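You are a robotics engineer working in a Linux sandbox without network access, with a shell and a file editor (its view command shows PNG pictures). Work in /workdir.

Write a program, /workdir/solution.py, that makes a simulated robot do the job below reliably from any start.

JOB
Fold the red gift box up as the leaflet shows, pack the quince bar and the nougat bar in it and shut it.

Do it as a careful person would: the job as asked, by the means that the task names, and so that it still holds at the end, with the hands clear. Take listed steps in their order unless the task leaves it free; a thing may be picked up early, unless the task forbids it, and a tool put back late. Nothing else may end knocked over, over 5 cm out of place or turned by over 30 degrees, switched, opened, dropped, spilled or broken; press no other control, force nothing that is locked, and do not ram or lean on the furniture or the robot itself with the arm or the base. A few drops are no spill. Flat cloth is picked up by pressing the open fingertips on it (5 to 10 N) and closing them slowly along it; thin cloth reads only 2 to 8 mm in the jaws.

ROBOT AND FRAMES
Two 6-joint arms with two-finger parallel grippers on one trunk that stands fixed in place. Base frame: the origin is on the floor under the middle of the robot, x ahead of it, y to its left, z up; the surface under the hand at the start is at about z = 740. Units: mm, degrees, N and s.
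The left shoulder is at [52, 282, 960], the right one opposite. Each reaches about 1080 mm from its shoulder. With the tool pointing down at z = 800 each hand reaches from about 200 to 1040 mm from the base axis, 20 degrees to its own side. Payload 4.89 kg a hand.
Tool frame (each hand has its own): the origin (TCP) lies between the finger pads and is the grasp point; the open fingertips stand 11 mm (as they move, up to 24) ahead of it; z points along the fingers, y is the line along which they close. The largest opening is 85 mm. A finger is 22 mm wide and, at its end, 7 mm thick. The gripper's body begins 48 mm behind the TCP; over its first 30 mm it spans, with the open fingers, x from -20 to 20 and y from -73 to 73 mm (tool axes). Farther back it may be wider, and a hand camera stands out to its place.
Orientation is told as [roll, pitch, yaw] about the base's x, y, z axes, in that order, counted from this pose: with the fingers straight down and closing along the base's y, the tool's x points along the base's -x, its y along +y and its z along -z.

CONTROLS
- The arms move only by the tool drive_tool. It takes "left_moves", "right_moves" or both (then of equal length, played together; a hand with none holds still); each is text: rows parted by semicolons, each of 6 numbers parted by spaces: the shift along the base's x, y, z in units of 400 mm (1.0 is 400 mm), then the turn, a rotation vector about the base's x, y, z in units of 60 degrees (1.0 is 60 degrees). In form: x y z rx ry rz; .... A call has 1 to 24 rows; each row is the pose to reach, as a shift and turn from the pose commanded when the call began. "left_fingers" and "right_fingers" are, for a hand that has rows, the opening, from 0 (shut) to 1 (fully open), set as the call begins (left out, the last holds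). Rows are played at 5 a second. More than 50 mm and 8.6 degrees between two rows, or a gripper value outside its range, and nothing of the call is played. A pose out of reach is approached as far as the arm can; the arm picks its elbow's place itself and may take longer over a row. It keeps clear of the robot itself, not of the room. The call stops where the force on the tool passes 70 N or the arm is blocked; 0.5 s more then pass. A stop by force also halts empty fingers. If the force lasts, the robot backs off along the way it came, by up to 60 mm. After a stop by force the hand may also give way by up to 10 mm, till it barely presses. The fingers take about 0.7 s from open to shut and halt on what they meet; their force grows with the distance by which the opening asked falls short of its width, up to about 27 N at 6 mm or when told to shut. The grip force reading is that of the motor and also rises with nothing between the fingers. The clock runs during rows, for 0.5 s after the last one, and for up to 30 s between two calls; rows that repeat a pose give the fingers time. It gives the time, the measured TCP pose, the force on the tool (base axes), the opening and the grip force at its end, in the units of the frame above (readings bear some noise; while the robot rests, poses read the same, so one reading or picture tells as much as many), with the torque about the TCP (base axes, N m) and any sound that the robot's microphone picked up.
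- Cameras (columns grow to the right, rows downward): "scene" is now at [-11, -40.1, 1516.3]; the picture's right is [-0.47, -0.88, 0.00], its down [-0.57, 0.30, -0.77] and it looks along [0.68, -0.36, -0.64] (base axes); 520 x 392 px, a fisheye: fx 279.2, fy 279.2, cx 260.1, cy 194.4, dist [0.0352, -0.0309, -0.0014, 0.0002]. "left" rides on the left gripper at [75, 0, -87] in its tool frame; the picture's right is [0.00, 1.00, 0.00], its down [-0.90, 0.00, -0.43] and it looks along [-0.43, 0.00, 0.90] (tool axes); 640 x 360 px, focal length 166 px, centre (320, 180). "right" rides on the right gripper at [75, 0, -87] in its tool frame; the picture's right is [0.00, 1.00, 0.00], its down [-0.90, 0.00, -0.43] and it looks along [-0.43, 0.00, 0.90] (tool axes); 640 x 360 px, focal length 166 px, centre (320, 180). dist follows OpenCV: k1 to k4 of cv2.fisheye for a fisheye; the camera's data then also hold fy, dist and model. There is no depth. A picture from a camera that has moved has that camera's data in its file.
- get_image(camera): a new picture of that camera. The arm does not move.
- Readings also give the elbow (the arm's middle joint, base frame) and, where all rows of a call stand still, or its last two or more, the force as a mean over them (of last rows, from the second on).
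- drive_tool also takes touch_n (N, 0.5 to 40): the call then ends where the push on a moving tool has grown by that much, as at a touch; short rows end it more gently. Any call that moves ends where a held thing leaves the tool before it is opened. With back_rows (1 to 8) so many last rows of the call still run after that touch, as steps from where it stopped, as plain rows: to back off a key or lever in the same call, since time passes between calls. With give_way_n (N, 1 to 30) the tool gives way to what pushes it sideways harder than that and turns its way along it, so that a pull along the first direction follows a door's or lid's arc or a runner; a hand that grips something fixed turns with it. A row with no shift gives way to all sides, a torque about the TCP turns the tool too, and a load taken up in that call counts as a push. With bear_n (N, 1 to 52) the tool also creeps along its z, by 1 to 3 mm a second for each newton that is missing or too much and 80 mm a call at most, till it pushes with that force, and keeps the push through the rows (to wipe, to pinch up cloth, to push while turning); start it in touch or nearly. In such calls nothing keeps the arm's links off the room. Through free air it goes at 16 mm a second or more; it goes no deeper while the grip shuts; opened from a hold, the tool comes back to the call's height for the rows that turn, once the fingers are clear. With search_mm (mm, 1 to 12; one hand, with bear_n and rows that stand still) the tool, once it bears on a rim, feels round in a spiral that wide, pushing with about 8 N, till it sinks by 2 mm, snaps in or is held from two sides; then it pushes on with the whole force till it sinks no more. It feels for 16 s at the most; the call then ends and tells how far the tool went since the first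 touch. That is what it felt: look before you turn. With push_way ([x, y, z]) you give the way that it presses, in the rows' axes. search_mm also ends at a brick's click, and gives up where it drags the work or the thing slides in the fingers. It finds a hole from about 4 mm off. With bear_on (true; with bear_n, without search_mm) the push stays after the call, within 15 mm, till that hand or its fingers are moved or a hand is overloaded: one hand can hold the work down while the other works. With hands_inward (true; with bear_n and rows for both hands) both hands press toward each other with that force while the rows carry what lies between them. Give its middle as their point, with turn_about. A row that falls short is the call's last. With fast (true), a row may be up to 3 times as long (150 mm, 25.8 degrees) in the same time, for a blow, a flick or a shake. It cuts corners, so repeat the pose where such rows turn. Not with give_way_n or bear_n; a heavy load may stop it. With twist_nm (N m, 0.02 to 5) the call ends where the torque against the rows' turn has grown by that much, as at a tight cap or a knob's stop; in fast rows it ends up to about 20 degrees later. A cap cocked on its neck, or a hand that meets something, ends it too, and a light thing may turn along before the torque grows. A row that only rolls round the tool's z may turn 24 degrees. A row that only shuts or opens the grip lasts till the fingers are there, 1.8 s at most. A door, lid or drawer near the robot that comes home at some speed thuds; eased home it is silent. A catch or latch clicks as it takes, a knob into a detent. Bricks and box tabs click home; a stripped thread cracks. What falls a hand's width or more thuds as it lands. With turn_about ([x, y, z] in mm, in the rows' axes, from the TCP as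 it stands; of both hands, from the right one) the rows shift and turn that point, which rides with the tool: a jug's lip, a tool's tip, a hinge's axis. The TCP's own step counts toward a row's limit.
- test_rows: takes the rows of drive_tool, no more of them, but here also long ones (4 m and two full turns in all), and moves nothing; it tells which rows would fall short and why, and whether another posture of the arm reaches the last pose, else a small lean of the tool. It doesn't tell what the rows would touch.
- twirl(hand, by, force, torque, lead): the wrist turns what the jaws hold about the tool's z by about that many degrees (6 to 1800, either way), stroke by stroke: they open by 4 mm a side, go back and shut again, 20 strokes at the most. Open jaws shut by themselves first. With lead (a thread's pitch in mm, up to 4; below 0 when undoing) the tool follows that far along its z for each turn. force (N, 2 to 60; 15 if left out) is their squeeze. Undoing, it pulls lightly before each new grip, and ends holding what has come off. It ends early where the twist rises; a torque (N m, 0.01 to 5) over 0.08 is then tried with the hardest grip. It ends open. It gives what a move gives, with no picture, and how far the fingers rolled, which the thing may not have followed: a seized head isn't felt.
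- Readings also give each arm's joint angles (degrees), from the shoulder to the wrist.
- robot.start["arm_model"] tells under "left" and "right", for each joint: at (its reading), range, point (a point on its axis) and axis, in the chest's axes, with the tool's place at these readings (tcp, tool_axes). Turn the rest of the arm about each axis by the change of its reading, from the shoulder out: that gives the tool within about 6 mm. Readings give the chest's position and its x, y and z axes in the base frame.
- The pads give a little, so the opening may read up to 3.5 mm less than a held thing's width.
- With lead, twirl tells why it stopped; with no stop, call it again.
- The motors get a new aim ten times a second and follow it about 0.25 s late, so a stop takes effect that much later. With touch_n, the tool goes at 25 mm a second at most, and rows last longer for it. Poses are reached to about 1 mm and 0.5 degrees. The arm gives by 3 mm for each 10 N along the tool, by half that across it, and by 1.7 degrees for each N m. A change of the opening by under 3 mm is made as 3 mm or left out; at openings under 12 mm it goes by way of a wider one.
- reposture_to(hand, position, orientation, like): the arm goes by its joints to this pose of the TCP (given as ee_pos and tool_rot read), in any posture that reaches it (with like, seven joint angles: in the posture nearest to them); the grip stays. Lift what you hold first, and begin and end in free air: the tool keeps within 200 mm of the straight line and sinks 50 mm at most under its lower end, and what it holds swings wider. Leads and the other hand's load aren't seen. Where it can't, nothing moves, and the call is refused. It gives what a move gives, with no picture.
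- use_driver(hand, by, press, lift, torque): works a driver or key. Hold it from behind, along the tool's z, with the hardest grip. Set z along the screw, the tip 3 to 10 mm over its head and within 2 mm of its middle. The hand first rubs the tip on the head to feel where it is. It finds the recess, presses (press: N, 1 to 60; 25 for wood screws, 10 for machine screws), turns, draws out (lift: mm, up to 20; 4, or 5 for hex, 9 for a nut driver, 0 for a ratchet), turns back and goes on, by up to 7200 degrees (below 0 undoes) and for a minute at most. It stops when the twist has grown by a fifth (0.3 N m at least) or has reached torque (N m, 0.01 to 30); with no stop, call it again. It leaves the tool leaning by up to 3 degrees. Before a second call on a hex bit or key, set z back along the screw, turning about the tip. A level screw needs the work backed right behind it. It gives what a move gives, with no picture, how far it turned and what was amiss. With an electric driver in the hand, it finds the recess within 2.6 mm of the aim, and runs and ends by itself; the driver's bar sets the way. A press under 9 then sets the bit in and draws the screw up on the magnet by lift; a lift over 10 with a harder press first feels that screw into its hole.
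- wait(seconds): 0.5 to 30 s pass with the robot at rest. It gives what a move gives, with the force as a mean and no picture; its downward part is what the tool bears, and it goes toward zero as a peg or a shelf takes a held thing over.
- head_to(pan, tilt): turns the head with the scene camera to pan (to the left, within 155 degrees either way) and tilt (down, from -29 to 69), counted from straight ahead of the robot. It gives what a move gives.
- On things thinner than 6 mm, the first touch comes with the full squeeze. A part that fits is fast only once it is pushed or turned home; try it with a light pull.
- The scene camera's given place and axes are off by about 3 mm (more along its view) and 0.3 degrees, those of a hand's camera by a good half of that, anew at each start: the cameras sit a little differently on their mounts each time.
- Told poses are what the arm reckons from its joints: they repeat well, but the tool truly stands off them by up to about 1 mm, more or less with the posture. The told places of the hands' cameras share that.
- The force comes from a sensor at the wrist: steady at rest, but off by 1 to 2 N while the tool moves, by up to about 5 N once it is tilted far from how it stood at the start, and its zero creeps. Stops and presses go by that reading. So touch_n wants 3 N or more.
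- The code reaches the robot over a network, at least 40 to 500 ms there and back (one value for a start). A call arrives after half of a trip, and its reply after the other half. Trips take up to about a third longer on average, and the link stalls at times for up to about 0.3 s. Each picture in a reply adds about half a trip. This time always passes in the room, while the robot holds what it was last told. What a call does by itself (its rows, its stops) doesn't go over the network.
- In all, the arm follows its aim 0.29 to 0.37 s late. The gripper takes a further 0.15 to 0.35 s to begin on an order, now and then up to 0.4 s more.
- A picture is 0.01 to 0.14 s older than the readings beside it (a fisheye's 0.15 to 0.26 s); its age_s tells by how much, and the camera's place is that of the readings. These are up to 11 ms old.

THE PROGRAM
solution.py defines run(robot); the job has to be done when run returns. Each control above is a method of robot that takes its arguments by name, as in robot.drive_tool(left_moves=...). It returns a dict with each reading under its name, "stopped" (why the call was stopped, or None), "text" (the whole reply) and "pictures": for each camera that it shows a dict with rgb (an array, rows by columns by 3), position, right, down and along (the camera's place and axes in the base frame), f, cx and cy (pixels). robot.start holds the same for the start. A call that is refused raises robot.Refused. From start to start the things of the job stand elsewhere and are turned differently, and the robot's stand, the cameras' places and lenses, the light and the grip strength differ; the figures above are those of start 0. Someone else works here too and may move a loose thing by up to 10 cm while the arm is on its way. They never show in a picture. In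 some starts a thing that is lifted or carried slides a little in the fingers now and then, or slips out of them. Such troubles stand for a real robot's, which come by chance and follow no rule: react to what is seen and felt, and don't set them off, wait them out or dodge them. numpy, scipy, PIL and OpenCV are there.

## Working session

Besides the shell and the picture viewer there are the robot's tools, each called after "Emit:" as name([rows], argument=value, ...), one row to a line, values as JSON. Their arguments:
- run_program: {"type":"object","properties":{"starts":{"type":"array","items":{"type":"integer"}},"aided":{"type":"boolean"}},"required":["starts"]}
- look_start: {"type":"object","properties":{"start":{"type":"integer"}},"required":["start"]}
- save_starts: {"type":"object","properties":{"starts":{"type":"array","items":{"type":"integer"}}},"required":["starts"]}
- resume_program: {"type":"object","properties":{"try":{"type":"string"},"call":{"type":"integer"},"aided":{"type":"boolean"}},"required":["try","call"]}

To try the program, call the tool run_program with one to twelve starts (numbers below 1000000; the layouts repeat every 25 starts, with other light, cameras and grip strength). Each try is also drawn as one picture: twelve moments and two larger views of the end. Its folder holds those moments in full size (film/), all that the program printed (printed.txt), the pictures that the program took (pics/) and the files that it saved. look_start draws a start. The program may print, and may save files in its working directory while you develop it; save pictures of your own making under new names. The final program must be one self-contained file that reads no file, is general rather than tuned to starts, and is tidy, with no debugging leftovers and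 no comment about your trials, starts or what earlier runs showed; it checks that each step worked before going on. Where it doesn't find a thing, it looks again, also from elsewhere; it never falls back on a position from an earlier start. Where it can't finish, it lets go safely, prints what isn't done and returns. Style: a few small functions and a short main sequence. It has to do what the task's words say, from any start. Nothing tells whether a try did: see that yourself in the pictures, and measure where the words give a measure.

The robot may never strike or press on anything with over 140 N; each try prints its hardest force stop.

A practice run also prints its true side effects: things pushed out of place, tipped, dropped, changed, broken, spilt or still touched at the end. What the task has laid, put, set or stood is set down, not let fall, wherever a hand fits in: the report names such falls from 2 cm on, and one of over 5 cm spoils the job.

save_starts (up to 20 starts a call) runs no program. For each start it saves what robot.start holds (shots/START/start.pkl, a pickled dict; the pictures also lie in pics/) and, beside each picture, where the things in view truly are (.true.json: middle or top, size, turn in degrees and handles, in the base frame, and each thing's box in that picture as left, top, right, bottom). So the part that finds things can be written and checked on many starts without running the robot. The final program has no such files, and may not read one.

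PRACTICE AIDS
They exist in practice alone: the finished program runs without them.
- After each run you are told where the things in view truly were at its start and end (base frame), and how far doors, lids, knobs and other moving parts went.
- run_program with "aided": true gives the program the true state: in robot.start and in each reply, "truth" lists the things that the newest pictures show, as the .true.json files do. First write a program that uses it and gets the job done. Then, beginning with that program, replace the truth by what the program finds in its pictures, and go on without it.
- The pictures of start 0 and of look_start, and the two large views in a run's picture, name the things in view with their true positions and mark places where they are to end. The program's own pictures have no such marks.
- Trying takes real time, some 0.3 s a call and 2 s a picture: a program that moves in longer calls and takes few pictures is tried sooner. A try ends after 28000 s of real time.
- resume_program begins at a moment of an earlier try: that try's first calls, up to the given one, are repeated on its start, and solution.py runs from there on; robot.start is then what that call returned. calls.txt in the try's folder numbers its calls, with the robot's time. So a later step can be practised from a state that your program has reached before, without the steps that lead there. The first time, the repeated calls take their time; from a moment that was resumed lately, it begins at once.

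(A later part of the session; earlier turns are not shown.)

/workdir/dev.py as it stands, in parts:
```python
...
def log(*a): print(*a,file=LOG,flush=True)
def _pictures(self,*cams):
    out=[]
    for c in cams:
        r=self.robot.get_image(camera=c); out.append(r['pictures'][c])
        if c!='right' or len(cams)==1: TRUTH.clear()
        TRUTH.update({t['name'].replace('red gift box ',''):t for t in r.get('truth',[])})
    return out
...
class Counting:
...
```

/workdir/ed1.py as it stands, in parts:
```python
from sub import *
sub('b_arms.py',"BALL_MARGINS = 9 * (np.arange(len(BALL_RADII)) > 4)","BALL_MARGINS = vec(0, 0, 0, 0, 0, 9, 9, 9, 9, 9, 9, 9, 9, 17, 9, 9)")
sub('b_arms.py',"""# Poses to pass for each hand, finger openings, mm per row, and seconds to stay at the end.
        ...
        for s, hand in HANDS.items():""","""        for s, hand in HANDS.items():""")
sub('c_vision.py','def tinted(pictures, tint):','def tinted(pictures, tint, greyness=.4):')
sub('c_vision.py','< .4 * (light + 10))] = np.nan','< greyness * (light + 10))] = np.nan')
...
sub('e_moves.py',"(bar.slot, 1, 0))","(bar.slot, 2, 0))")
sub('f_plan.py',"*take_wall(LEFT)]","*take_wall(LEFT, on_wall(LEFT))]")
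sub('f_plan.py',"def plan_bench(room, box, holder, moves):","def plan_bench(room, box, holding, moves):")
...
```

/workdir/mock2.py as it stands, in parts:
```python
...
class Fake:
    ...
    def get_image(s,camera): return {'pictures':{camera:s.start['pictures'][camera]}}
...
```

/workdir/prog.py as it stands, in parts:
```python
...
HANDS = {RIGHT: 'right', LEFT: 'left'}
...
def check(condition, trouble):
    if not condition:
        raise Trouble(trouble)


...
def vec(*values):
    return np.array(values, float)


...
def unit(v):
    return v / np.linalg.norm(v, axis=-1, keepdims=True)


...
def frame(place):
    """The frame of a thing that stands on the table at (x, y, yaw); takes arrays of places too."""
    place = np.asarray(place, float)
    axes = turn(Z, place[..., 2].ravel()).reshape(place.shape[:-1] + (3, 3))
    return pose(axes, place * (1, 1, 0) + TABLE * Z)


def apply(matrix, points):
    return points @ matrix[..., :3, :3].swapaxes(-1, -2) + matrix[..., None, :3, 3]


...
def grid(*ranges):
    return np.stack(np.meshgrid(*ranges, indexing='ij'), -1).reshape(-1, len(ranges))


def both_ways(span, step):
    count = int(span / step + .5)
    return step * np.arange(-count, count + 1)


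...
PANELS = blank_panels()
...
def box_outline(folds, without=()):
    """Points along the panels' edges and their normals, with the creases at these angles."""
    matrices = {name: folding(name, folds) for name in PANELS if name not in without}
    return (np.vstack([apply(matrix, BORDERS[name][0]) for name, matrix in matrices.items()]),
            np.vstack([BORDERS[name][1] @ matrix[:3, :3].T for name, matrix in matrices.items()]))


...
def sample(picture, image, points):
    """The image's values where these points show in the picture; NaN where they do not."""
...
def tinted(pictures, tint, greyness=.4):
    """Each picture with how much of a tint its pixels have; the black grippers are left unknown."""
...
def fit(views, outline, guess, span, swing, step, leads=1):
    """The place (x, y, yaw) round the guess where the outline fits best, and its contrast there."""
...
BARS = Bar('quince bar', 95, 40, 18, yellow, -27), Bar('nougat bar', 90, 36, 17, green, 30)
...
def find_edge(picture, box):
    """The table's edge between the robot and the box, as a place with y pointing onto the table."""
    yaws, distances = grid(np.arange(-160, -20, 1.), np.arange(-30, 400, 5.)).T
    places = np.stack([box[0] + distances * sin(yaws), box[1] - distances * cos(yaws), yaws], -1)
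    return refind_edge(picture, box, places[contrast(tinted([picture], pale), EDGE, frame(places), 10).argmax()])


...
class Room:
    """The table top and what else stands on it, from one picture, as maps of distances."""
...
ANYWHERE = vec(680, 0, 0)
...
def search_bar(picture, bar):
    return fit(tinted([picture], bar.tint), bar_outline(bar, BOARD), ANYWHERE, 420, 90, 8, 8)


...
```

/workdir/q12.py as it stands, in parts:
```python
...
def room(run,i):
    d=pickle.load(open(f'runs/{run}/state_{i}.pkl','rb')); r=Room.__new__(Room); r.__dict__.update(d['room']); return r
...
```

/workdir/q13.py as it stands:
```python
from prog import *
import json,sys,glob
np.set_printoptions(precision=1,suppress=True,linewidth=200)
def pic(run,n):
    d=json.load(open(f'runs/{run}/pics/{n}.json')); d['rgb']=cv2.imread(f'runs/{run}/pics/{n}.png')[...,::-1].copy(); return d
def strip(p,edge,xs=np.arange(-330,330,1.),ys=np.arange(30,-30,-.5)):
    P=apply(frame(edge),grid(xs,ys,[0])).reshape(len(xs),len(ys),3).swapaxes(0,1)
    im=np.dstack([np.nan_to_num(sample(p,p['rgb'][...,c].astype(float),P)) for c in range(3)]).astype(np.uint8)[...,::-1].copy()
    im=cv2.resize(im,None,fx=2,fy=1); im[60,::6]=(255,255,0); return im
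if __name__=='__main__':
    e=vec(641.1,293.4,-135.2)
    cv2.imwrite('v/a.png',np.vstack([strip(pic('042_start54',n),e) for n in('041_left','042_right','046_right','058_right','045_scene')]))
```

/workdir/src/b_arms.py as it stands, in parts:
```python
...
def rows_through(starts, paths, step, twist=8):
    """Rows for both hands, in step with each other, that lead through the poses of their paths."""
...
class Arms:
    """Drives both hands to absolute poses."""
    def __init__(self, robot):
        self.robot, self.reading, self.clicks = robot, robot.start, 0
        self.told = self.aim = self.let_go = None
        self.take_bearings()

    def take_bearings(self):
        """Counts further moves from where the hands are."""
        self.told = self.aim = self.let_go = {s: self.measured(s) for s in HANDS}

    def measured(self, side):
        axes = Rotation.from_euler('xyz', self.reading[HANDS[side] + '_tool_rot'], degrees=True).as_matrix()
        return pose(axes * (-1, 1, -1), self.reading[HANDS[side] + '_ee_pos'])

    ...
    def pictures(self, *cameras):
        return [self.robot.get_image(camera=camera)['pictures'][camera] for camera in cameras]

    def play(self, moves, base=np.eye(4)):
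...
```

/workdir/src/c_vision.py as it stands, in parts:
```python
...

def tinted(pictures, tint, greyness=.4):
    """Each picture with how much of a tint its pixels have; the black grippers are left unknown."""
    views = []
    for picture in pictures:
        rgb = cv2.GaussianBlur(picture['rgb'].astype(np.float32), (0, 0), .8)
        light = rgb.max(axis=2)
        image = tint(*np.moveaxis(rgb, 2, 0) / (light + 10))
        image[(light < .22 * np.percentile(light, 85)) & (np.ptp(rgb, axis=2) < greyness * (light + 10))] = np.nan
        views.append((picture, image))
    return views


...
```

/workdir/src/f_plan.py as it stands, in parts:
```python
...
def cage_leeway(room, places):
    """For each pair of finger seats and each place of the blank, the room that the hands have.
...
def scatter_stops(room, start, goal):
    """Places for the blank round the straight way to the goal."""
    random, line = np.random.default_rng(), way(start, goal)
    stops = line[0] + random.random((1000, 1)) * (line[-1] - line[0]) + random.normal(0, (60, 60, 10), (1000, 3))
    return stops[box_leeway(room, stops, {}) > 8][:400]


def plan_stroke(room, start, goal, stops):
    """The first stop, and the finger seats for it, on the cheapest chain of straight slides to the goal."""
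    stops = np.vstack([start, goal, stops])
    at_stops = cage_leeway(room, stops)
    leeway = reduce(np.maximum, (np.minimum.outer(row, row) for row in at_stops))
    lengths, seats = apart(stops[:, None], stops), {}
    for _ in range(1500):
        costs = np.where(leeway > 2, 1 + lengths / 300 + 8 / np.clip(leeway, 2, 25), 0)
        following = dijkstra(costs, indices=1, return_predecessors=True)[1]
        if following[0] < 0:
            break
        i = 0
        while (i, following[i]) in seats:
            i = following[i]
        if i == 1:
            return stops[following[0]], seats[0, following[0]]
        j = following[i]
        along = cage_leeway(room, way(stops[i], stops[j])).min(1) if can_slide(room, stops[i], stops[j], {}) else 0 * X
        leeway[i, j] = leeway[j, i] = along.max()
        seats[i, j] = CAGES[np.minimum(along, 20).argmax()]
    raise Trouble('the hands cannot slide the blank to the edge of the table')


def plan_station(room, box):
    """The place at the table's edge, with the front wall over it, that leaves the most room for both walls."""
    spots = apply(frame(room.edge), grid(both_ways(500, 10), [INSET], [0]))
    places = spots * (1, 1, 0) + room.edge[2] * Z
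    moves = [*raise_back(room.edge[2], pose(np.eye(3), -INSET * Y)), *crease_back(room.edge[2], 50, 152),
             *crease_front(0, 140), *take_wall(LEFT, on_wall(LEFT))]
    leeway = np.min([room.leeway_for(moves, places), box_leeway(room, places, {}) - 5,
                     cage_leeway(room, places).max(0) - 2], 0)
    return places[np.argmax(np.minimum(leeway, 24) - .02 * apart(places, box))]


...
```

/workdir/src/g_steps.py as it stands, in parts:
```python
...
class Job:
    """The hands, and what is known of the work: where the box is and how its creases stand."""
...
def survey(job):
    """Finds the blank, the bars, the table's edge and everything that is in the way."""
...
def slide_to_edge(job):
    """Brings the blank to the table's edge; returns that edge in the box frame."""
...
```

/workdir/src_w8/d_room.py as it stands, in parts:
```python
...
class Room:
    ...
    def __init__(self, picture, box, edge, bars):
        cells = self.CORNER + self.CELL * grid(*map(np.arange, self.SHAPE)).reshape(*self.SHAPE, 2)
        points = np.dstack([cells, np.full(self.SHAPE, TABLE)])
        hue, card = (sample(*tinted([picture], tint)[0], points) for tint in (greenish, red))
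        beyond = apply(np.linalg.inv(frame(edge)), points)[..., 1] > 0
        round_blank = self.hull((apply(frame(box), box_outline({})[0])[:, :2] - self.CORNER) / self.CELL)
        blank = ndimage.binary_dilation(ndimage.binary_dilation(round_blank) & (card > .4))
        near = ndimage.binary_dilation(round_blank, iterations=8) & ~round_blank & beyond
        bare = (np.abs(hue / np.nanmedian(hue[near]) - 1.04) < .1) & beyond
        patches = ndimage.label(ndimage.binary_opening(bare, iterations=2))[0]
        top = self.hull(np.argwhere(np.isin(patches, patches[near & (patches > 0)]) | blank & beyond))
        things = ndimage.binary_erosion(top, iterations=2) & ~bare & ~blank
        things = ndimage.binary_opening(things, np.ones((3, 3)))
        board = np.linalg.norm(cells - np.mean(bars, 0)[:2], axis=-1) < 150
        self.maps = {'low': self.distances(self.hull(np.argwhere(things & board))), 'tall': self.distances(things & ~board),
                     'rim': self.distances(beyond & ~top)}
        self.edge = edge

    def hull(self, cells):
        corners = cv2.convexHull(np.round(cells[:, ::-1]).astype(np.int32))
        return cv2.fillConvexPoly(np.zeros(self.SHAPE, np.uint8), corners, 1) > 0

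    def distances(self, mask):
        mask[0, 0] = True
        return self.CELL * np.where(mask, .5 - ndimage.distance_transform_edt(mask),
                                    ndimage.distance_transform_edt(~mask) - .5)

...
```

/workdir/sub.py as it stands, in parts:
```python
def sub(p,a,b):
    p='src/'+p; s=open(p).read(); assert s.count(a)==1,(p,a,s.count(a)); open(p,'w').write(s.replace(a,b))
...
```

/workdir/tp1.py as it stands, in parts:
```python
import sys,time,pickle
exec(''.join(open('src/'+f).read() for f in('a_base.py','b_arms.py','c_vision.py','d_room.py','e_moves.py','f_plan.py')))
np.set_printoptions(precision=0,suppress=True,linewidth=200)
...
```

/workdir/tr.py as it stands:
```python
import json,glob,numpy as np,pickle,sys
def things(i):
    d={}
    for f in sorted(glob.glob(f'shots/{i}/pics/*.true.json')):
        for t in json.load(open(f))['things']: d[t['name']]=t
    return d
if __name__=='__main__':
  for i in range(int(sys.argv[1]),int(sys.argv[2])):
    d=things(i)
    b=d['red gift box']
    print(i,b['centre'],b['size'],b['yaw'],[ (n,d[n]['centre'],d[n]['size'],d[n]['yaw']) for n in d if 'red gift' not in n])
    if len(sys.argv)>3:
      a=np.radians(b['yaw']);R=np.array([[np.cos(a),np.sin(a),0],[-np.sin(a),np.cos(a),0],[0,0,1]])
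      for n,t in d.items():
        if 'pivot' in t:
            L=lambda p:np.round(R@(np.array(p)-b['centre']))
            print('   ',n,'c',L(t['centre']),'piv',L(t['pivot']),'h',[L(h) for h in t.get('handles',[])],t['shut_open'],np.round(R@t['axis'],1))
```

```bash
cd /workdir && free -m; cat /sys/fs/cgroup/memory.max /sys/fs/cgroup/memory.events 2>/dev/null; cat runs/054_start105/calls.txt; ls runs/054_start105/pics; cat > q25.py <<'E'
from q13 import *
from prog import *
ims=[]
for n in sorted(glob.glob('runs/054_start105/pics/*scene.png'))[1:]:
    p=pic('054_start105',n.split('/')[-1][:-4])
    place,score=fit(tinted([p], red), box_outline({}), ANYWHERE, 350, 180, 18, 3); edge,es=find_edge(p,place)
    print(n,place,score,edge,es,[search_bar(p,b) for b in BARS]); ims.append(p['rgb'][...,::-1])
cv2.imwrite('v/a.png',np.hstack(ims))
E
python3 q25.py
```

```text
               total        used        free      shared  buff/cache   available
Mem:            3984         338        3533          13         341        3646
Swap:              0           0           0
1 2.5 s drive_tool
2 3.7 s head_to
3 3.9 s get_image
4 16.4 s head_to
5 16.5 s get_image
000_left.json
000_left.png
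000_right.json
000_right.png
000_scene.json
000_scene.png
003_scene.json
003_scene.png
006_scene.json
006_scene.png
runs/054_start105/pics/003_scene.png [792.7 222.2 -45.5] 0.06196501 [ 448.4  429.7 -122. ] 0.05967025 [(array([ 510.2, -311.4,  -34.6]), np.float32(0.094108045)), (array([612.1, 235. , -78.1]), np.float32(0.07029234))]
runs/054_start105/pics/006_scene.png [791.3 220.2 -44.9] 0.06431316 [601.7 207.6 -90. ] 0.33078134 [(array([ 521.5, -330.4,  -33. ]), np.float32(0.09015149)), (array([614.8, 235. , -93.6]), np.float32(0.08708826))]
```

View /workdir/v/a.png

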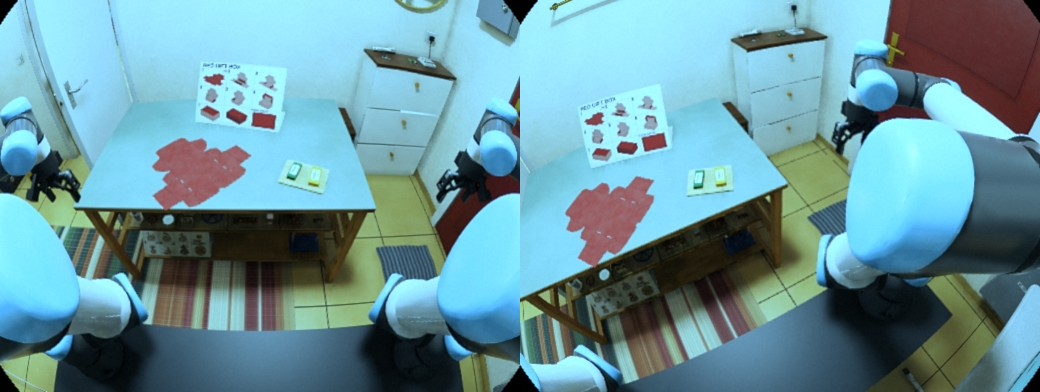

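Emit:
save_starts(starts=[105,1001,1002,1003,1004,1005,1006,1007,1008,1009,1010,1011,1012,1013,1014,1015,1016,1017,1018,1019])

```text
shots/105: start.pkl, pics/000_scene.true.json, pics/000_right.true.json, pics/000_left.true.json
shots/1001: start.pkl, pics/000_scene.true.json, pics/000_right.true.json, pics/000_left.true.json
shots/1002: start.pkl, pics/000_scene.true.json, pics/000_right.true.json, pics/000_left.true.json
shots/1003: start.pkl, pics/000_scene.true.json, pics/000_right.true.json, pics/000_left.true.json
shots/1004: start.pkl, pics/000_scene.true.json, pics/000_right.true.json, pics/000_left.true.json
shots/1005: start.pkl, pics/000_scene.true.json, pics/000_right.true.json, pics/000_left.true.json
shots/1006: start.pkl, pics/000_scene.true.json, pics/000_right.true.json, pics/000_left.true.json
shots/1007: start.pkl, pics/000_scene.true.json, pics/000_right.true.json, pics/000_left.true.json
shots/1008: start.pkl, pics/000_scene.true.json, pics/000_right.true.json, pics/000_left.true.json
shots/1009: start.pkl, pics/000_scene.true.json, pics/000_right.true.json, pics/000_left.true.json
shots/1010: start.pkl, pics/000_scene.true.json, pics/000_right.true.json, pics/000_left.true.json
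shots/1011: start.pkl, pics/000_scene.true.json, pics/000_right.true.json, pics/000_left.true.json
shots/1012: start.pkl, pics/000_scene.true.json, pics/000_right.true.json, pics/000_left.true.json
shots/1013: start.pkl, pics/000_scene.true.json, pics/000_right.true.json, pics/000_left.true.json
shots/1014: start.pkl, pics/000_scene.true.json, pics/000_right.true.json, pics/000_left.true.json
shots/1015: start.pkl, pics/000_scene.true.json, pics/000_right.true.json, pics/000_left.true.json
shots/1016: start.pkl, pics/000_scene.true.json, pics/000_right.true.json, pics/000_left.true.json
shots/1017: start.pkl, pics/000_scene.true.json, pics/000_right.true.json, pics/000_left.true.json
shots/1018: start.pkl, pics/000_scene.true.json, pics/000_right.true.json, pics/000_left.true.json
shots/1019: start.pkl, pics/000_scene.true.json, pics/000_right.true.json, pics/000_left.true.json
```

Emit:
save_starts(starts=[1020,1021,1022,1023,1024,1025,1026,1027,1028,1029,1030,1031,1032,1033,1034,1035,1036,1037,1038,1039])

```text
shots/1020: start.pkl, pics/000_scene.true.json, pics/000_right.true.json, pics/000_left.true.json
shots/1021: start.pkl, pics/000_scene.true.json, pics/000_right.true.json, pics/000_left.true.json
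shots/1022: start.pkl, pics/000_scene.true.json, pics/000_right.true.json, pics/000_left.true.json
shots/1023: start.pkl, pics/000_scene.true.json, pics/000_right.true.json, pics/000_left.true.json
shots/1024: start.pkl, pics/000_scene.true.json, pics/000_right.true.json, pics/000_left.true.json
shots/1025: start.pkl, pics/000_scene.true.json, pics/000_right.true.json, pics/000_left.true.json
shots/1026: start.pkl, pics/000_scene.true.json, pics/000_right.true.json, pics/000_left.true.json
shots/1027: start.pkl, pics/000_scene.true.json, pics/000_right.true.json, pics/000_left.true.json
shots/1028: start.pkl, pics/000_scene.true.json, pics/000_right.true.json, pics/000_left.true.json
shots/1029: start.pkl, pics/000_scene.true.json, pics/000_right.true.json, pics/000_left.true.json
shots/1030: start.pkl, pics/000_scene.true.json, pics/000_right.true.json, pics/000_left.true.json
shots/1031: start.pkl, pics/000_scene.true.json, pics/000_right.true.json, pics/000_left.true.json
shots/1032: start.pkl, pics/000_scene.true.json, pics/000_right.true.json, pics/000_left.true.json
shots/1033: start.pkl, pics/000_scene.true.json, pics/000_right.true.json, pics/000_left.true.json
shots/1034: start.pkl, pics/000_scene.true.json, pics/000_right.true.json, pics/000_left.true.json
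shots/1035: start.pkl, pics/000_scene.true.json, pics/000_right.true.json, pics/000_left.true.json
shots/1036: start.pkl, pics/000_scene.true.json, pics/000_right.true.json, pics/000_left.true.json
shots/1037: start.pkl, pics/000_scene.true.json, pics/000_right.true.json, pics/000_left.true.json
shots/1038: start.pkl, pics/000_scene.true.json, pics/000_right.true.json, pics/000_left.true.json
shots/1039: start.pkl, pics/000_scene.true.json, pics/000_right.true.json, pics/000_left.true.json
```

Emit:
save_starts(starts=[1040,1041,1042,1043,1044,1045,1046,1047,1048,1049,1050,1051,1052,1053,1054,1055,1056,1057,1058,1059])

```text
shots/1040: start.pkl, pics/000_scene.true.json, pics/000_right.true.json, pics/000_left.true.json
shots/1041: start.pkl, pics/000_scene.true.json, pics/000_right.true.json, pics/000_left.true.json
shots/1042: start.pkl, pics/000_scene.true.json, pics/000_right.true.json, pics/000_left.true.json
shots/1043: start.pkl, pics/000_scene.true.json, pics/000_right.true.json, pics/000_left.true.json
shots/1044: start.pkl, pics/000_scene.true.json, pics/000_right.true.json, pics/000_left.true.json
shots/1045: start.pkl, pics/000_scene.true.json, pics/000_right.true.json, pics/000_left.true.json
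shots/1046: start.pkl, pics/000_scene.true.json, pics/000_right.true.json, pics/000_left.true.json
shots/1047: start.pkl, pics/000_scene.true.json, pics/000_right.true.json, pics/000_left.true.json
shots/1048: start.pkl, pics/000_scene.true.json, pics/000_right.true.json, pics/000_left.true.json
shots/1049: start.pkl, pics/000_scene.true.json, pics/000_right.true.json, pics/000_left.true.json
shots/1050: start.pkl, pics/000_scene.true.json, pics/000_right.true.json, pics/000_left.true.json
shots/1051: start.pkl, pics/000_scene.true.json, pics/000_right.true.json, pics/000_left.true.json
shots/1052: start.pkl, pics/000_scene.true.json, pics/000_right.true.json, pics/000_left.true.json
shots/1053: start.pkl, pics/000_scene.true.json, pics/000_right.true.json, pics/000_left.true.json
shots/1054: start.pkl, pics/000_scene.true.json, pics/000_right.true.json, pics/000_left.true.json
shots/1055: start.pkl, pics/000_scene.true.json, pics/000_right.true.json, pics/000_left.true.json
shots/1056: start.pkl, pics/000_scene.true.json, pics/000_right.true.json, pics/000_left.true.json
shots/1057: start.pkl, pics/000_scene.true.json, pics/000_right.true.json, pics/000_left.true.json
shots/1058: start.pkl, pics/000_scene.true.json, pics/000_right.true.json, pics/000_left.true.json
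shots/1059: start.pkl, pics/000_scene.true.json, pics/000_right.true.json, pics/000_left.true.json
```

```bash
cd /workdir && cat > wb1.py <<'E'
from prog import *
import pickle,os
from tr import things
np.set_printoptions(precision=2,suppress=True,linewidth=200)
IDS=sorted(int(d) for d in os.listdir('shots'))
def load(i): return pickle.load(open(f'shots/{i}/start.pkl','rb'))['pictures']
def place_of(T,n): b=T[n]; return vec(*b['centre'][:2],b['yaw'])
def colour(p,P):
    c=np.stack([sample(p,p['rgb'][...,k].astype(float),P) for k in range(3)],-1); c=c[~np.isnan(c[:,0])]; c=c[c.max(1)>50]
    return np.median(c,0) if len(c)>10 else np.full(3,np.nan)
if __name__=='__main__':
    rows=[]
    for i in IDS:
        P=load(i); T=things(i); b=place_of(T,'red gift box'); pts,n=box_outline({})
        inner=apply(frame(b),grid(both_ways(70,10),np.arange(-100,260,10),[2])); o=box_outline({},[k for k in PANELS if k not in('tuck',('inner',1),('inner',-1),'front',('wing',1),('wing',-1))])
        outer=apply(frame(b),np.vstack([grid([-235,235],both_ways(60,10),[0]),grid([-165,165],np.arange(100,260,10),[0]),grid(both_ways(90,10),[-130,295],[0])]))
        for c in P: rows.append((i,c,colour(P[c],outer),colour(P[c],inner)))
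    for c in 'scene','left','right':
        R=[r for r in rows if r[1]==c and not np.isnan(r[2][0]+r[3][0])]; t=np.array([r[2] for r in R]); k=np.array([r[3] for r in R]); q=[0,5,25,50,75,95,100]
        print(c,len(R)); print(' table r/g',np.percentile(t[:,0]/t[:,1],q),'b/g',np.percentile(t[:,2]/t[:,1],q),'g',np.percentile(t[:,1],q).round())
        print(' card g/r',np.percentile(k[:,1]/k[:,0],q),'b/r',np.percentile(k[:,2]/k[:,0],q),'r',np.percentile(k[:,0],q).round())
        kk=k/t; print(' balanced g/r',np.percentile(kk[:,1]/kk[:,0],q),'b/r',np.percentile(kk[:,2]/kk[:,0],q))
        print(' extremes',[(R[j][0],t[j].round()) for j in np.argsort(t[:,0]/t[:,1])[[0,1,2,-2,-1]]])
    t=np.array([r[2] for r in rows if r[1]=='scene']); order=np.argsort(t[:,0]/t[:,2]); pick=[IDS[j] for j in order[[0,1,2,-3,-2,-1]]]; print(pick)
    cv2.imwrite('v/a.png',np.hstack([np.vstack([cv2.resize(load(i)[c]['rgb'][...,::-1],(240,180 if c=='scene' else 135),interpolation=cv2.INTER_AREA) for c in('scene','left','right')]) for i in pick]))
E
python3 wb1.py
```

```text
scene 85
 table r/g [0.61 0.89 0.92 0.93 0.95 1.   1.02] b/g [0.8  0.8  0.82 0.84 0.86 0.89 1.16] g [136. 144. 159. 170. 185. 198. 220.]
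 card g/r [0.29 0.31 0.33 0.35 0.38 0.41 0.63] b/r [0.2  0.22 0.24 0.25 0.28 0.32 0.66] r [152. 169. 183. 192. 205. 218. 233.]
 balanced g/r [0.28 0.29 0.3  0.32 0.34 0.4  0.41] b/r [0.24 0.25 0.27 0.28 0.31 0.34 0.35]
 extremes [(105, array([133., 220., 254.])), (1022, array([150., 174., 154.])), (1035, array([142., 162., 135.])), (1002, array([157., 154., 123.])), (1038, array([144., 141., 112.]))]
left 85
 table r/g [0.86 0.89 0.93 0.95 0.97 1.   1.03] b/g [0.81 0.82 0.85 0.87 0.9  0.93 1.  ] g [153. 165. 180. 191. 204. 226. 254.]
 card g/r [0.34 0.35 0.38 0.4  0.44 0.5  0.54] b/r [0.24 0.26 0.29 0.3  0.32 0.38 0.43] r [167. 180. 196. 208. 220. 244. 255.]
 balanced g/r [0.32 0.33 0.36 0.38 0.42 0.48 0.53] b/r [0.29 0.29 0.31 0.33 0.35 0.4  0.46]
 extremes [(1056, array([157., 183., 167.])), (1020, array([146., 167., 152.])), (1037, array([160., 180., 157.])), (4, array([223., 217., 181.])), (1059, array([204., 198., 171.]))]
right 85
 table r/g [0.86 0.9  0.94 0.95 0.97 1.   1.07] b/g [0.8  0.83 0.85 0.87 0.89 0.93 0.97] g [153. 162. 180. 191. 200. 220. 253.]
 card g/r [0.32 0.35 0.37 0.39 0.43 0.49 0.52] b/r [0.22 0.26 0.28 0.3  0.32 0.37 0.43] r [162. 178. 196. 206. 215. 235. 254.]
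 balanced g/r [0.32 0.33 0.35 0.37 0.42 0.48 0.5 ] b/r [0.28 0.29 0.31 0.32 0.35 0.39 0.42]
 extremes [(1052, array([158., 183., 162.])), (1038, array([138., 157., 137.])), (1023, array([139., 156., 131.])), (5, array([182., 182., 161.])), (1013, array([251., 235., 204.]))]
[105, 1022, 18, 8, 1002, 1038]
```

View /workdir/v/a.png

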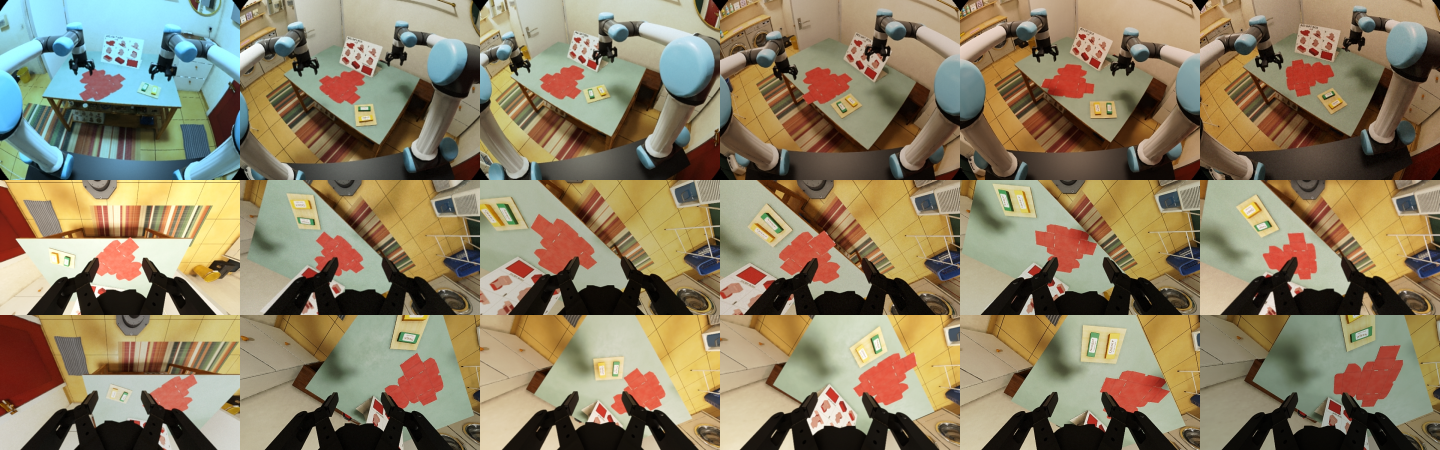

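```bash
cd /workdir && cat > wb2.py <<'E'
from wb1 import *
from q13 import pic
def ref(p):
    px=p['rgb'].reshape(-1,3).astype(float); return np.median(px[px[:,2]>=np.percentile(px[:,2],80)],0)
q=[0,2,10,50,90,98,100]
for c in 'scene','left','right':
    t=np.array([ref(load(i)[c]) for i in IDS]); print(c,'r/g',np.percentile(t[:,0]/t[:,1],q),'b/g',np.percentile(t[:,2]/t[:,1],q))
r=ref(load(105)['scene']); print(r)
for target in (1.03,1,.88),(.95,1,.95):
  g=np.array(target)/r*r[1]; g/=g.max()
  for n in '003_scene','006_scene':
    p=pic('054_start105',n); p['rgb']=p['rgb']*g
    place,score=fit(tinted([p], red), box_outline({}), ANYWHERE, 350, 180, 18, 3); edge,es=find_edge(p,place); B=[search_bar(p,b) for b in BARS]
    print(n,place,'%.2f'%score,edge,'%.2f'%es,[(a.round(),round(float(s),2)) for a,s in B])
    R=Room(p,place,edge,[a for a,s in B])
    if n[2]=='3': im=np.hstack([cv2.resize(np.dstack([(R.maps[k]<0)[::-1,::-1]*255 for k in('rim','low','tall')]).astype(np.uint8),(480,392),interpolation=0),p['rgb'][...,::-1].astype(np.uint8)]); cv2.imwrite('v/a.png',im) if target[0]>1 else 0
E
python3 wb2.py
```

```text
scene r/g [0.7 0.9 1.  1.  1.1 1.1 1.1] b/g [0.8 0.8 0.8 0.9 0.9 1.  1.1]
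left r/g [0.9 0.9 0.9 1.  1.  1.  1. ] b/g [0.8 0.8 0.8 0.9 0.9 0.9 1. ]
right r/g [0.9 0.9 0.9 1.  1.  1.  1.1] b/g [0.8 0.8 0.8 0.9 0.9 0.9 1. ]
[155. 233. 255.]
003_scene [786.  223.3 -45.9] 0.11 [602.3 212.7 -90.2] 0.55 [(array([ 753., -214.,  -18.]), 0.08), (array([ 784., -135.,  -23.]), 0.13)]
006_scene [788.2 218.7 -45.8] 0.12 [606.2 229.3 -90. ] 0.52 [(array([ 758., -220.,  -18.]), 0.08), (array([ 790., -141.,  -24.]), 0.15)]
003_scene [786.2 223.3 -45.9] 0.11 [600.9 229.3 -90.1] 0.57 [(array([ 753., -214.,  -17.]), 0.09), (array([ 785., -135.,  -24.]), 0.14)]
006_scene [788.2 218.7 -45.8] 0.12 [604.6 225.  -90. ] 0.59 [(array([ 756., -219.,  -19.]), 0.09), (array([ 790., -141.,  -25.]), 0.16)]
```

View /workdir/v/a.png

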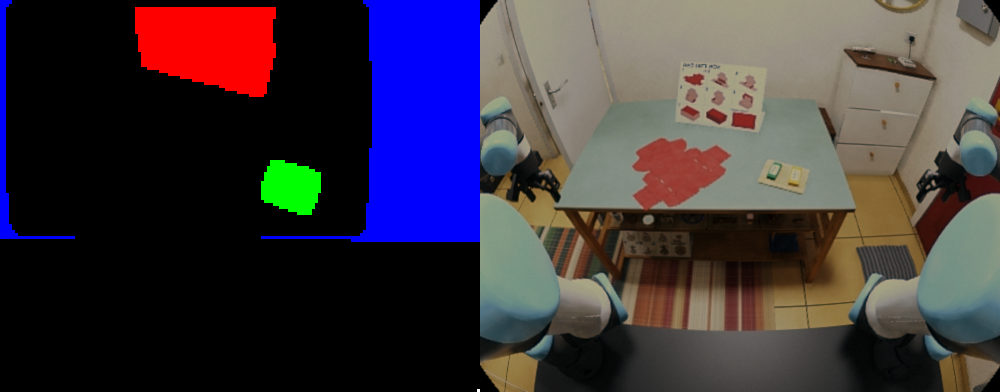

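```bash
cd /workdir && cat > ed5.py <<'E'
from sub import *
sub('b_arms.py',"""        self.told = self.aim = self.let_go = None
        self.take_bearings()
""","""        self.told = self.aim = self.let_go = None
        self.gains = {camera: white_balance(picture) for camera, picture in robot.start['pictures'].items()}
        self.take_bearings()
""")
sub('b_arms.py',"""        return [self.robot.get_image(camera=camera)['pictures'][camera] for camera in cameras]
""","""        taken = {camera: self.robot.get_image(camera=camera)['pictures'][camera] for camera in cameras}
        return [{**picture, 'rgb': picture['rgb'] * self.gains[camera]} for camera, picture in taken.items()]
""")
sub('c_vision.py','''def tinted(pictures''','''def white_balance(picture):
    """Factors for red, green and blue that bring the palest things in view to an ordinary warm white."""
    pixels = picture['rgb'].reshape(-1, 3) + 1.
    white = np.median(pixels[pixels[:, 2] >= np.percentile(pixels[:, 2], 80)], 0)
    return np.clip(white / white[1], (.94, 1, .8), (1.1, 1, .93)) * white[1] / white


def tinted(pictures''')
sub('d_room.py',"""        self.maps = {'low': self.distances(self.hull(np.argwhere(things & board))), 'tall': self.distances(things & ~board),
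                     'rim': self.distances(beyond & ~top)}
""","""        under_bars = np.any([np.linalg.norm(cells - bar[:2], axis=-1) < 45 for bar in bars], 0)
        masks = {'low': self.hull(np.argwhere(things & board | under_bars)), 'tall': things & ~board,
                 'rim': beyond & ~top}
        self.maps = {name: self.distances(mask) for name, mask in masks.items()}
""")
sub('d_room.py',"""    def hull(self, cells):
""","""    def hull(self, cells):
        check(len(cells), 'the table is not to be made out')
""")
sub('f_plan.py',"at_stops = cage_leeway(room, stops)","at_stops = np.hstack([cage_leeway(room, some) for some in np.array_split(stops, len(stops) // 10 + 1)])")
sub('f_plan.py',"cage_leeway(room, places).max(0) - 2], 0)","[cage_leeway(room, place[None]).max() - 2 for place in places]], 0)")
s=open('dev.py').read().replace("out.append(r['pictures'][c])","out.append({**r['pictures'][c],'rgb':r['pictures'][c]['rgb']*self.gains[c]})"); open('dev.py','w').write(s)
E
python3 ed5.py; cat > e10.py <<'E'
_go=Arms.go
def go(self,paths,grip={},step=45,pause=0,touch=None):
    if not touch: return _go(self,paths,grip,step,pause)
    rows=rows_through(self.aim,paths,step); d=unit((rows[1][-1]-rows[1][0])[:3,3]); A=np.array([d,np.cross(Z,d),Z])
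    def say(i): log('    r%d'%i,'L',np.round(A@self.reading['left_ft_force']),'R',np.round(A@self.reading['right_ft_force']),'gap %.1f'%(np.linalg.norm((self.measured(1)-self.measured(-1))[:3,3])-np.linalg.norm((self.aim[1]-self.aim[-1])[:3,3])),'z',[round(self.measured(s)[2,3]-self.aim[s][2,3],1) for s in(-1,1)])
    say(0)
    for i in range(0,len(rows[1]),4):
        _go(self,{s:rows[s][i:i+4] for s in HANDS},{},step); say(i+4)
    STATE['n']=STATE.get('n',0)+1
    if STATE['n']>=(1 if abs(self.aim[1][1,3])>0 and STATE['one'] else 2): raise SystemExit
Arms.go=go
def run(robot):
    job=Job(Counting(robot)); survey(job); STATE['one']=job.place[1]>0
    try: slide_to_edge(job)
    except SystemExit: pass
E
./build.sh "$(cat e10.py)"; cat > q26.py <<'E'
from q12 import *
import resource,time
R=room('054_start109',0); b=vec(820,146,-12); t=time.time(); st=plan_station(R,b); print(st,time.time()-t); stops=scatter_stops(R,b,st)
print(plan_stroke(R,b,st,stops),time.time()-t,resource.getrusage(0).ru_maxrss/1e3)
from q13 import pic
p=pic('054_start109','003_scene'); fit(tinted([p], red), box_outline({}), ANYWHERE, 350, 180, 18, 3); search_bar(p,BARS[0]); find_edge(p,b); print(time.time()-t,resource.getrusage(0).ru_maxrss/1e3)
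E
python3 q26.py
```

```text
1333 prog.py
[ 732.  297. -135.] 0.7059452533721924
(array([745., 114., -39.]), {1: ('front', -1, -1, (-0.45, 0)), -1: ('wing', 1, 1, (-0.45, 0))}) 2.492919683456421 121.592
11.920566320419312 213.564
```

Emit:
run_program(starts=[108,110], aided=true)

```text
start 108: the program ran to its end; ended at 51 s after 21 calls; force stops 0; side effects: gift box right front ear is still touched; picture: runs/058_start108/film.png
truly, at the start (base frame, mm): red gift box middle [692.0, 79.0, 741.0], turned -53.0 degrees; quince bar middle [536.0, -91.0, 757.0], turned 37.0 degrees; red gift box inside top [696.0, 82.0, 742.0], turned -53.0 degrees; nougat bar middle [489.0, -21.0, 756.0], turned 30.0 degrees; red gift box left back ear middle [693.0, 220.0, 741.0], turned to 0.0 degrees (shut 90.0, open 0.0); red gift box left inner wall middle [582.0, 228.0, 741.0], turned to -0.0 degrees (shut 90.0, open 0.0); red gift box left lid wing middle [768.0, 266.0, 741.0], turned to 0.0 degrees (shut 90.0, open 0.0); red gift box left wall top middle [601.0, 202.0, 741.0], turned to -0.0 degrees (shut 90.0, open 0.0); red gift box left outer wall middle [620.0, 176.0, 741.0], turned to -0.0 degrees (shut 90.0, open 0.0); red gift box lid middle [830.0, 181.0, 741.0], turned to 0.0 degrees (shut 90.0, open 0.0); sweets board middle [512.0, -56.0, 744.0], turned 34.0 degrees; red gift box back wall middle [762.0, 131.0, 741.0], turned to -0.0 degrees (shut 90.0, open 0.0); red gift box left front ear middle [557.0, 120.0, 741.0], turned to -0.0 degrees (shut 90.0, open 0.0); red gift box tuck flap middle [895.0, 230.0, 741.0], turned to -0.0 degrees (shut 90.0, open 0.0); red gift box right front ear middle [692.0, -62.0, 741.0], turned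 to -0.0 degrees (shut 90.0, open 0.0); red gift box front wall middle [624.0, 28.0, 741.0], turned to 0.0 degrees (shut 90.0, open 0.0)
truly, at the end (base frame, mm): red gift box middle [705.0, 183.0, 741.0], turned -93.0 degrees; quince bar middle [536.0, -91.0, 757.0], turned 37.0 degrees; red gift box inside top [709.0, 183.0, 742.0], turned -93.0 degrees; nougat bar middle [489.0, -21.0, 756.0], turned 30.0 degrees; red gift box left back ear middle [796.0, 291.0, 741.0], turned to 0.0 degrees (shut 90.0, open 0.0); red gift box right front ear middle [614.0, 75.0, 741.0], turned to -0.0 degrees (shut 90.0, open 0.0); red gift box left lid wing middle [883.0, 278.0, 741.0], turned to 0.0 degrees (shut 90.0, open 0.0); red gift box right wall top middle [696.0, 30.0, 741.0], turned to 0.0 degrees (shut 90.0, open 0.0); red gift box right outer wall middle [698.0, 62.0, 741.0], turned to 0.0 degrees (shut 90.0, open 0.0); red gift box right inner wall middle [694.0, -2.0, 741.0], turned to 0.0 degrees (shut 90.0, open 0.0); red gift box left outer wall middle [712.0, 304.0, 741.0], turned to -0.0 degrees (shut 90.0, open 0.0); red gift box back wall middle [791.0, 178.0, 741.0], turned to -0.0 degrees (shut 90.0, open 0.0); red gift box lid middle [876.0, 174.0, 741.0], turned to 0.0 degrees (shut 90.0, open 0.0); red gift box left wall top middle [714.0, 336.0, 741.0], turned to -0.0 degrees (shut 90.0, open 0.0); red gift box left inner wall middle [715.0, 368.0, 741.0], turned to -0.0 degrees (shut 90.0, open 0.0); sweets board middle [512.0, -56.0, 744.0], turned 34.0 degrees
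truly, parts that move: red gift box left back ear turns from 90 (shut) to 0 (open) degrees: 0 at the start, 0 to 0 on the way, 0 at the end; red gift box left inner wall turns from 90 (shut) to 0 (open) degrees: -0 at the start, -0 to -0 on the way, -0 at the end; red gift box left lid wing turns from 90 (shut) to 0 (open) degrees: 0 at the start, 0 to 0 on the way, 0 at the end; red gift box left wall top turns from 90 (shut) to 0 (open) degrees: -0 at the start, -0 to -0 on the way, -0 at the end; red gift box left outer wall turns from 90 (shut) to 0 (open) degrees: -0 at the start, -0 to -0 on the way, -0 at the end; red gift box lid turns from 90 (shut) to 0 (open) degrees: 0 at the start, 0 to 0 on the way, 0 at the end; red gift box back wall turns from 90 (shut) to 0 (open) degrees: -0 at the start, -0 to -0 on the way, -0 at the end; red gift box left front ear turns from 90 (shut) to 0 (open) degrees: -0 at the start, -0 to -0 on the way, -0 at the end

start 110: the program ran to its end; ended at 77 s after 36 calls; force stops 0; side effects: gift box right back ear is still touched; picture: runs/058_start110/film.png
truly, at the start (base frame, mm): red gift box middle [775.0, -39.0, 741.0], turned -139.0 degrees; quince bar middle [548.0, -236.0, 757.0], turned -137.0 degrees; red gift box inside top [777.0, -42.0, 742.0], turned -139.0 degrees; nougat bar middle [602.0, -301.0, 756.0], turned -144.0 degrees; sweets board middle [575.0, -268.0, 744.0], turned -140.0 degrees; red gift box right inner wall middle [635.0, -160.0, 741.0], turned to 0.0 degrees (shut 90.0, open 0.0); red gift box right wall top middle [659.0, -139.0, 741.0], turned to 0.0 degrees (shut 90.0, open 0.0); red gift box front wall middle [718.0, 26.0, 741.0], turned to 0.0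 degrees (shut 90.0, open 0.0); red gift box right front ear middle [634.0, -49.0, 741.0], turned to -0.0 degrees (shut 90.0, open 0.0); red gift box right outer wall middle [683.0, -118.0, 741.0], turned to -0.0 degrees (shut 90.0, open 0.0); red gift box left front ear middle [804.0, 99.0, 741.0], turned to -0.0 degrees (shut 90.0, open 0.0); red gift box right back ear middle [745.0, -177.0, 741.0], turned to 0.0 degrees (shut 90.0, open 0.0); red gift box right lid wing middle [809.0, -237.0, 741.0], turned to 0.0 degrees (shut 90.0, open 0.0); red gift box left outer wall middle [866.0, 41.0, 741.0], turned to -0.0 degrees (shut 90.0, open 0.0); red gift box left wall top middle [890.0, 62.0, 741.0], turned to 0.0 degrees (shut 90.0, open 0.0); red gift box left inner wall middle [914.0, 83.0, 741.0], turned to 0.0 degrees (shut 90.0, open 0.0)
truly, at the end (base frame, mm): red gift box middle [730.0, 145.0, 741.0], turned -133.0 degrees; quince bar middle [548.0, -236.0, 757.0], turned -137.0 degrees; red gift box inside top [733.0, 142.0, 742.0], turned -133.0 degrees; red gift box right back ear middle [715.0, 4.0, 741.0], turned to 0.0 degrees (shut 90.0, open 0.0); red gift box left back ear middle [869.0, 170.0, 741.0], turned to 0.0 degrees (shut 90.0, open 0.0); red gift box right lid wing middle [785.0, -50.0, 741.0], turned to 0.0 degrees (shut 90.0, open 0.0); red gift box left lid wing middle [928.0, 104.0, 741.0], turned to 0.0 degrees (shut 90.0, open 0.0); red gift box back wall middle [793.0, 86.0, 741.0], turned to -0.0 degrees (shut 90.0, open 0.0); red gift box left outer wall middle [812.0, 233.0, 741.0], turned to -0.0 degrees (shut 90.0, open 0.0); red gift box right outer wall middle [648.0, 56.0, 741.0], turned to 0.0 degrees (shut 90.0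, open 0.0); red gift box left wall top middle [834.0, 257.0, 741.0], turned to -0.0 degrees (shut 90.0, open 0.0); red gift box lid middle [855.0, 28.0, 741.0], turned to 0.0 degrees (shut 90.0, open 0.0); red gift box right wall top middle [626.0, 32.0, 741.0], turned to -0.0 degrees (shut 90.0, open 0.0); red gift box left inner wall middle [856.0, 280.0, 741.0], turned to -0.0 degrees (shut 90.0, open 0.0); red gift box right inner wall middle [604.0, 9.0, 741.0], turned to -0.0 degrees (shut 90.0, open 0.0); red gift box tuck flap middle [915.0, -27.0, 741.0], turned to -0.0 degrees (shut 90.0, open 0.0)
truly, parts that move: red gift box right inner wall turns from 90 (shut) to 0 (open) degrees: 0 at the start, 0 to 0 on the way, -0 at the end; red gift box right wall top turns from 90 (shut) to 0 (open) degrees: 0 at the start, 0 to 0 on the way, -0 at the end; red gift box front wall turns from 90 (shut) to 0 (open) degrees: 0 at the start, 0 to 0 on the way, 0 at the end; red gift box right front ear turns from 90 (shut) to 0 (open) degrees: -0 at the start, -0 to -0 on the way, 0 at the end; red gift box right outer wall turns from 90 (shut) to 0 (open) degrees: -0 at the start, -0 to -0 on the way, 0 at the end; red gift box left front ear turns from 90 (shut) to 0 (open) degrees: -0 at the start, -0 to -0 on the way, 0 at the end; red gift box right back ear turns from 90 (shut) to 0 (open) degrees: 0 at the start, 0 to 0 on the way, 0 at the end; red gift box right lid wing turns from 90 (shut) to 0 (open) degrees: 0 at the start, 0 to 0 on the way, 0 at the end
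```

```bash
cd /workdir && for s in 108 110; do grep "^    r\|plan_stroke" runs/055_start$s/log.txt | tr -s ' ' | sed 's/np.float64//g' | cut -c1-120; done
```

```text
grep: runs/055_start108/log.txt: No such file or directory
grep: runs/055_start110/log.txt: No such file or directory
```

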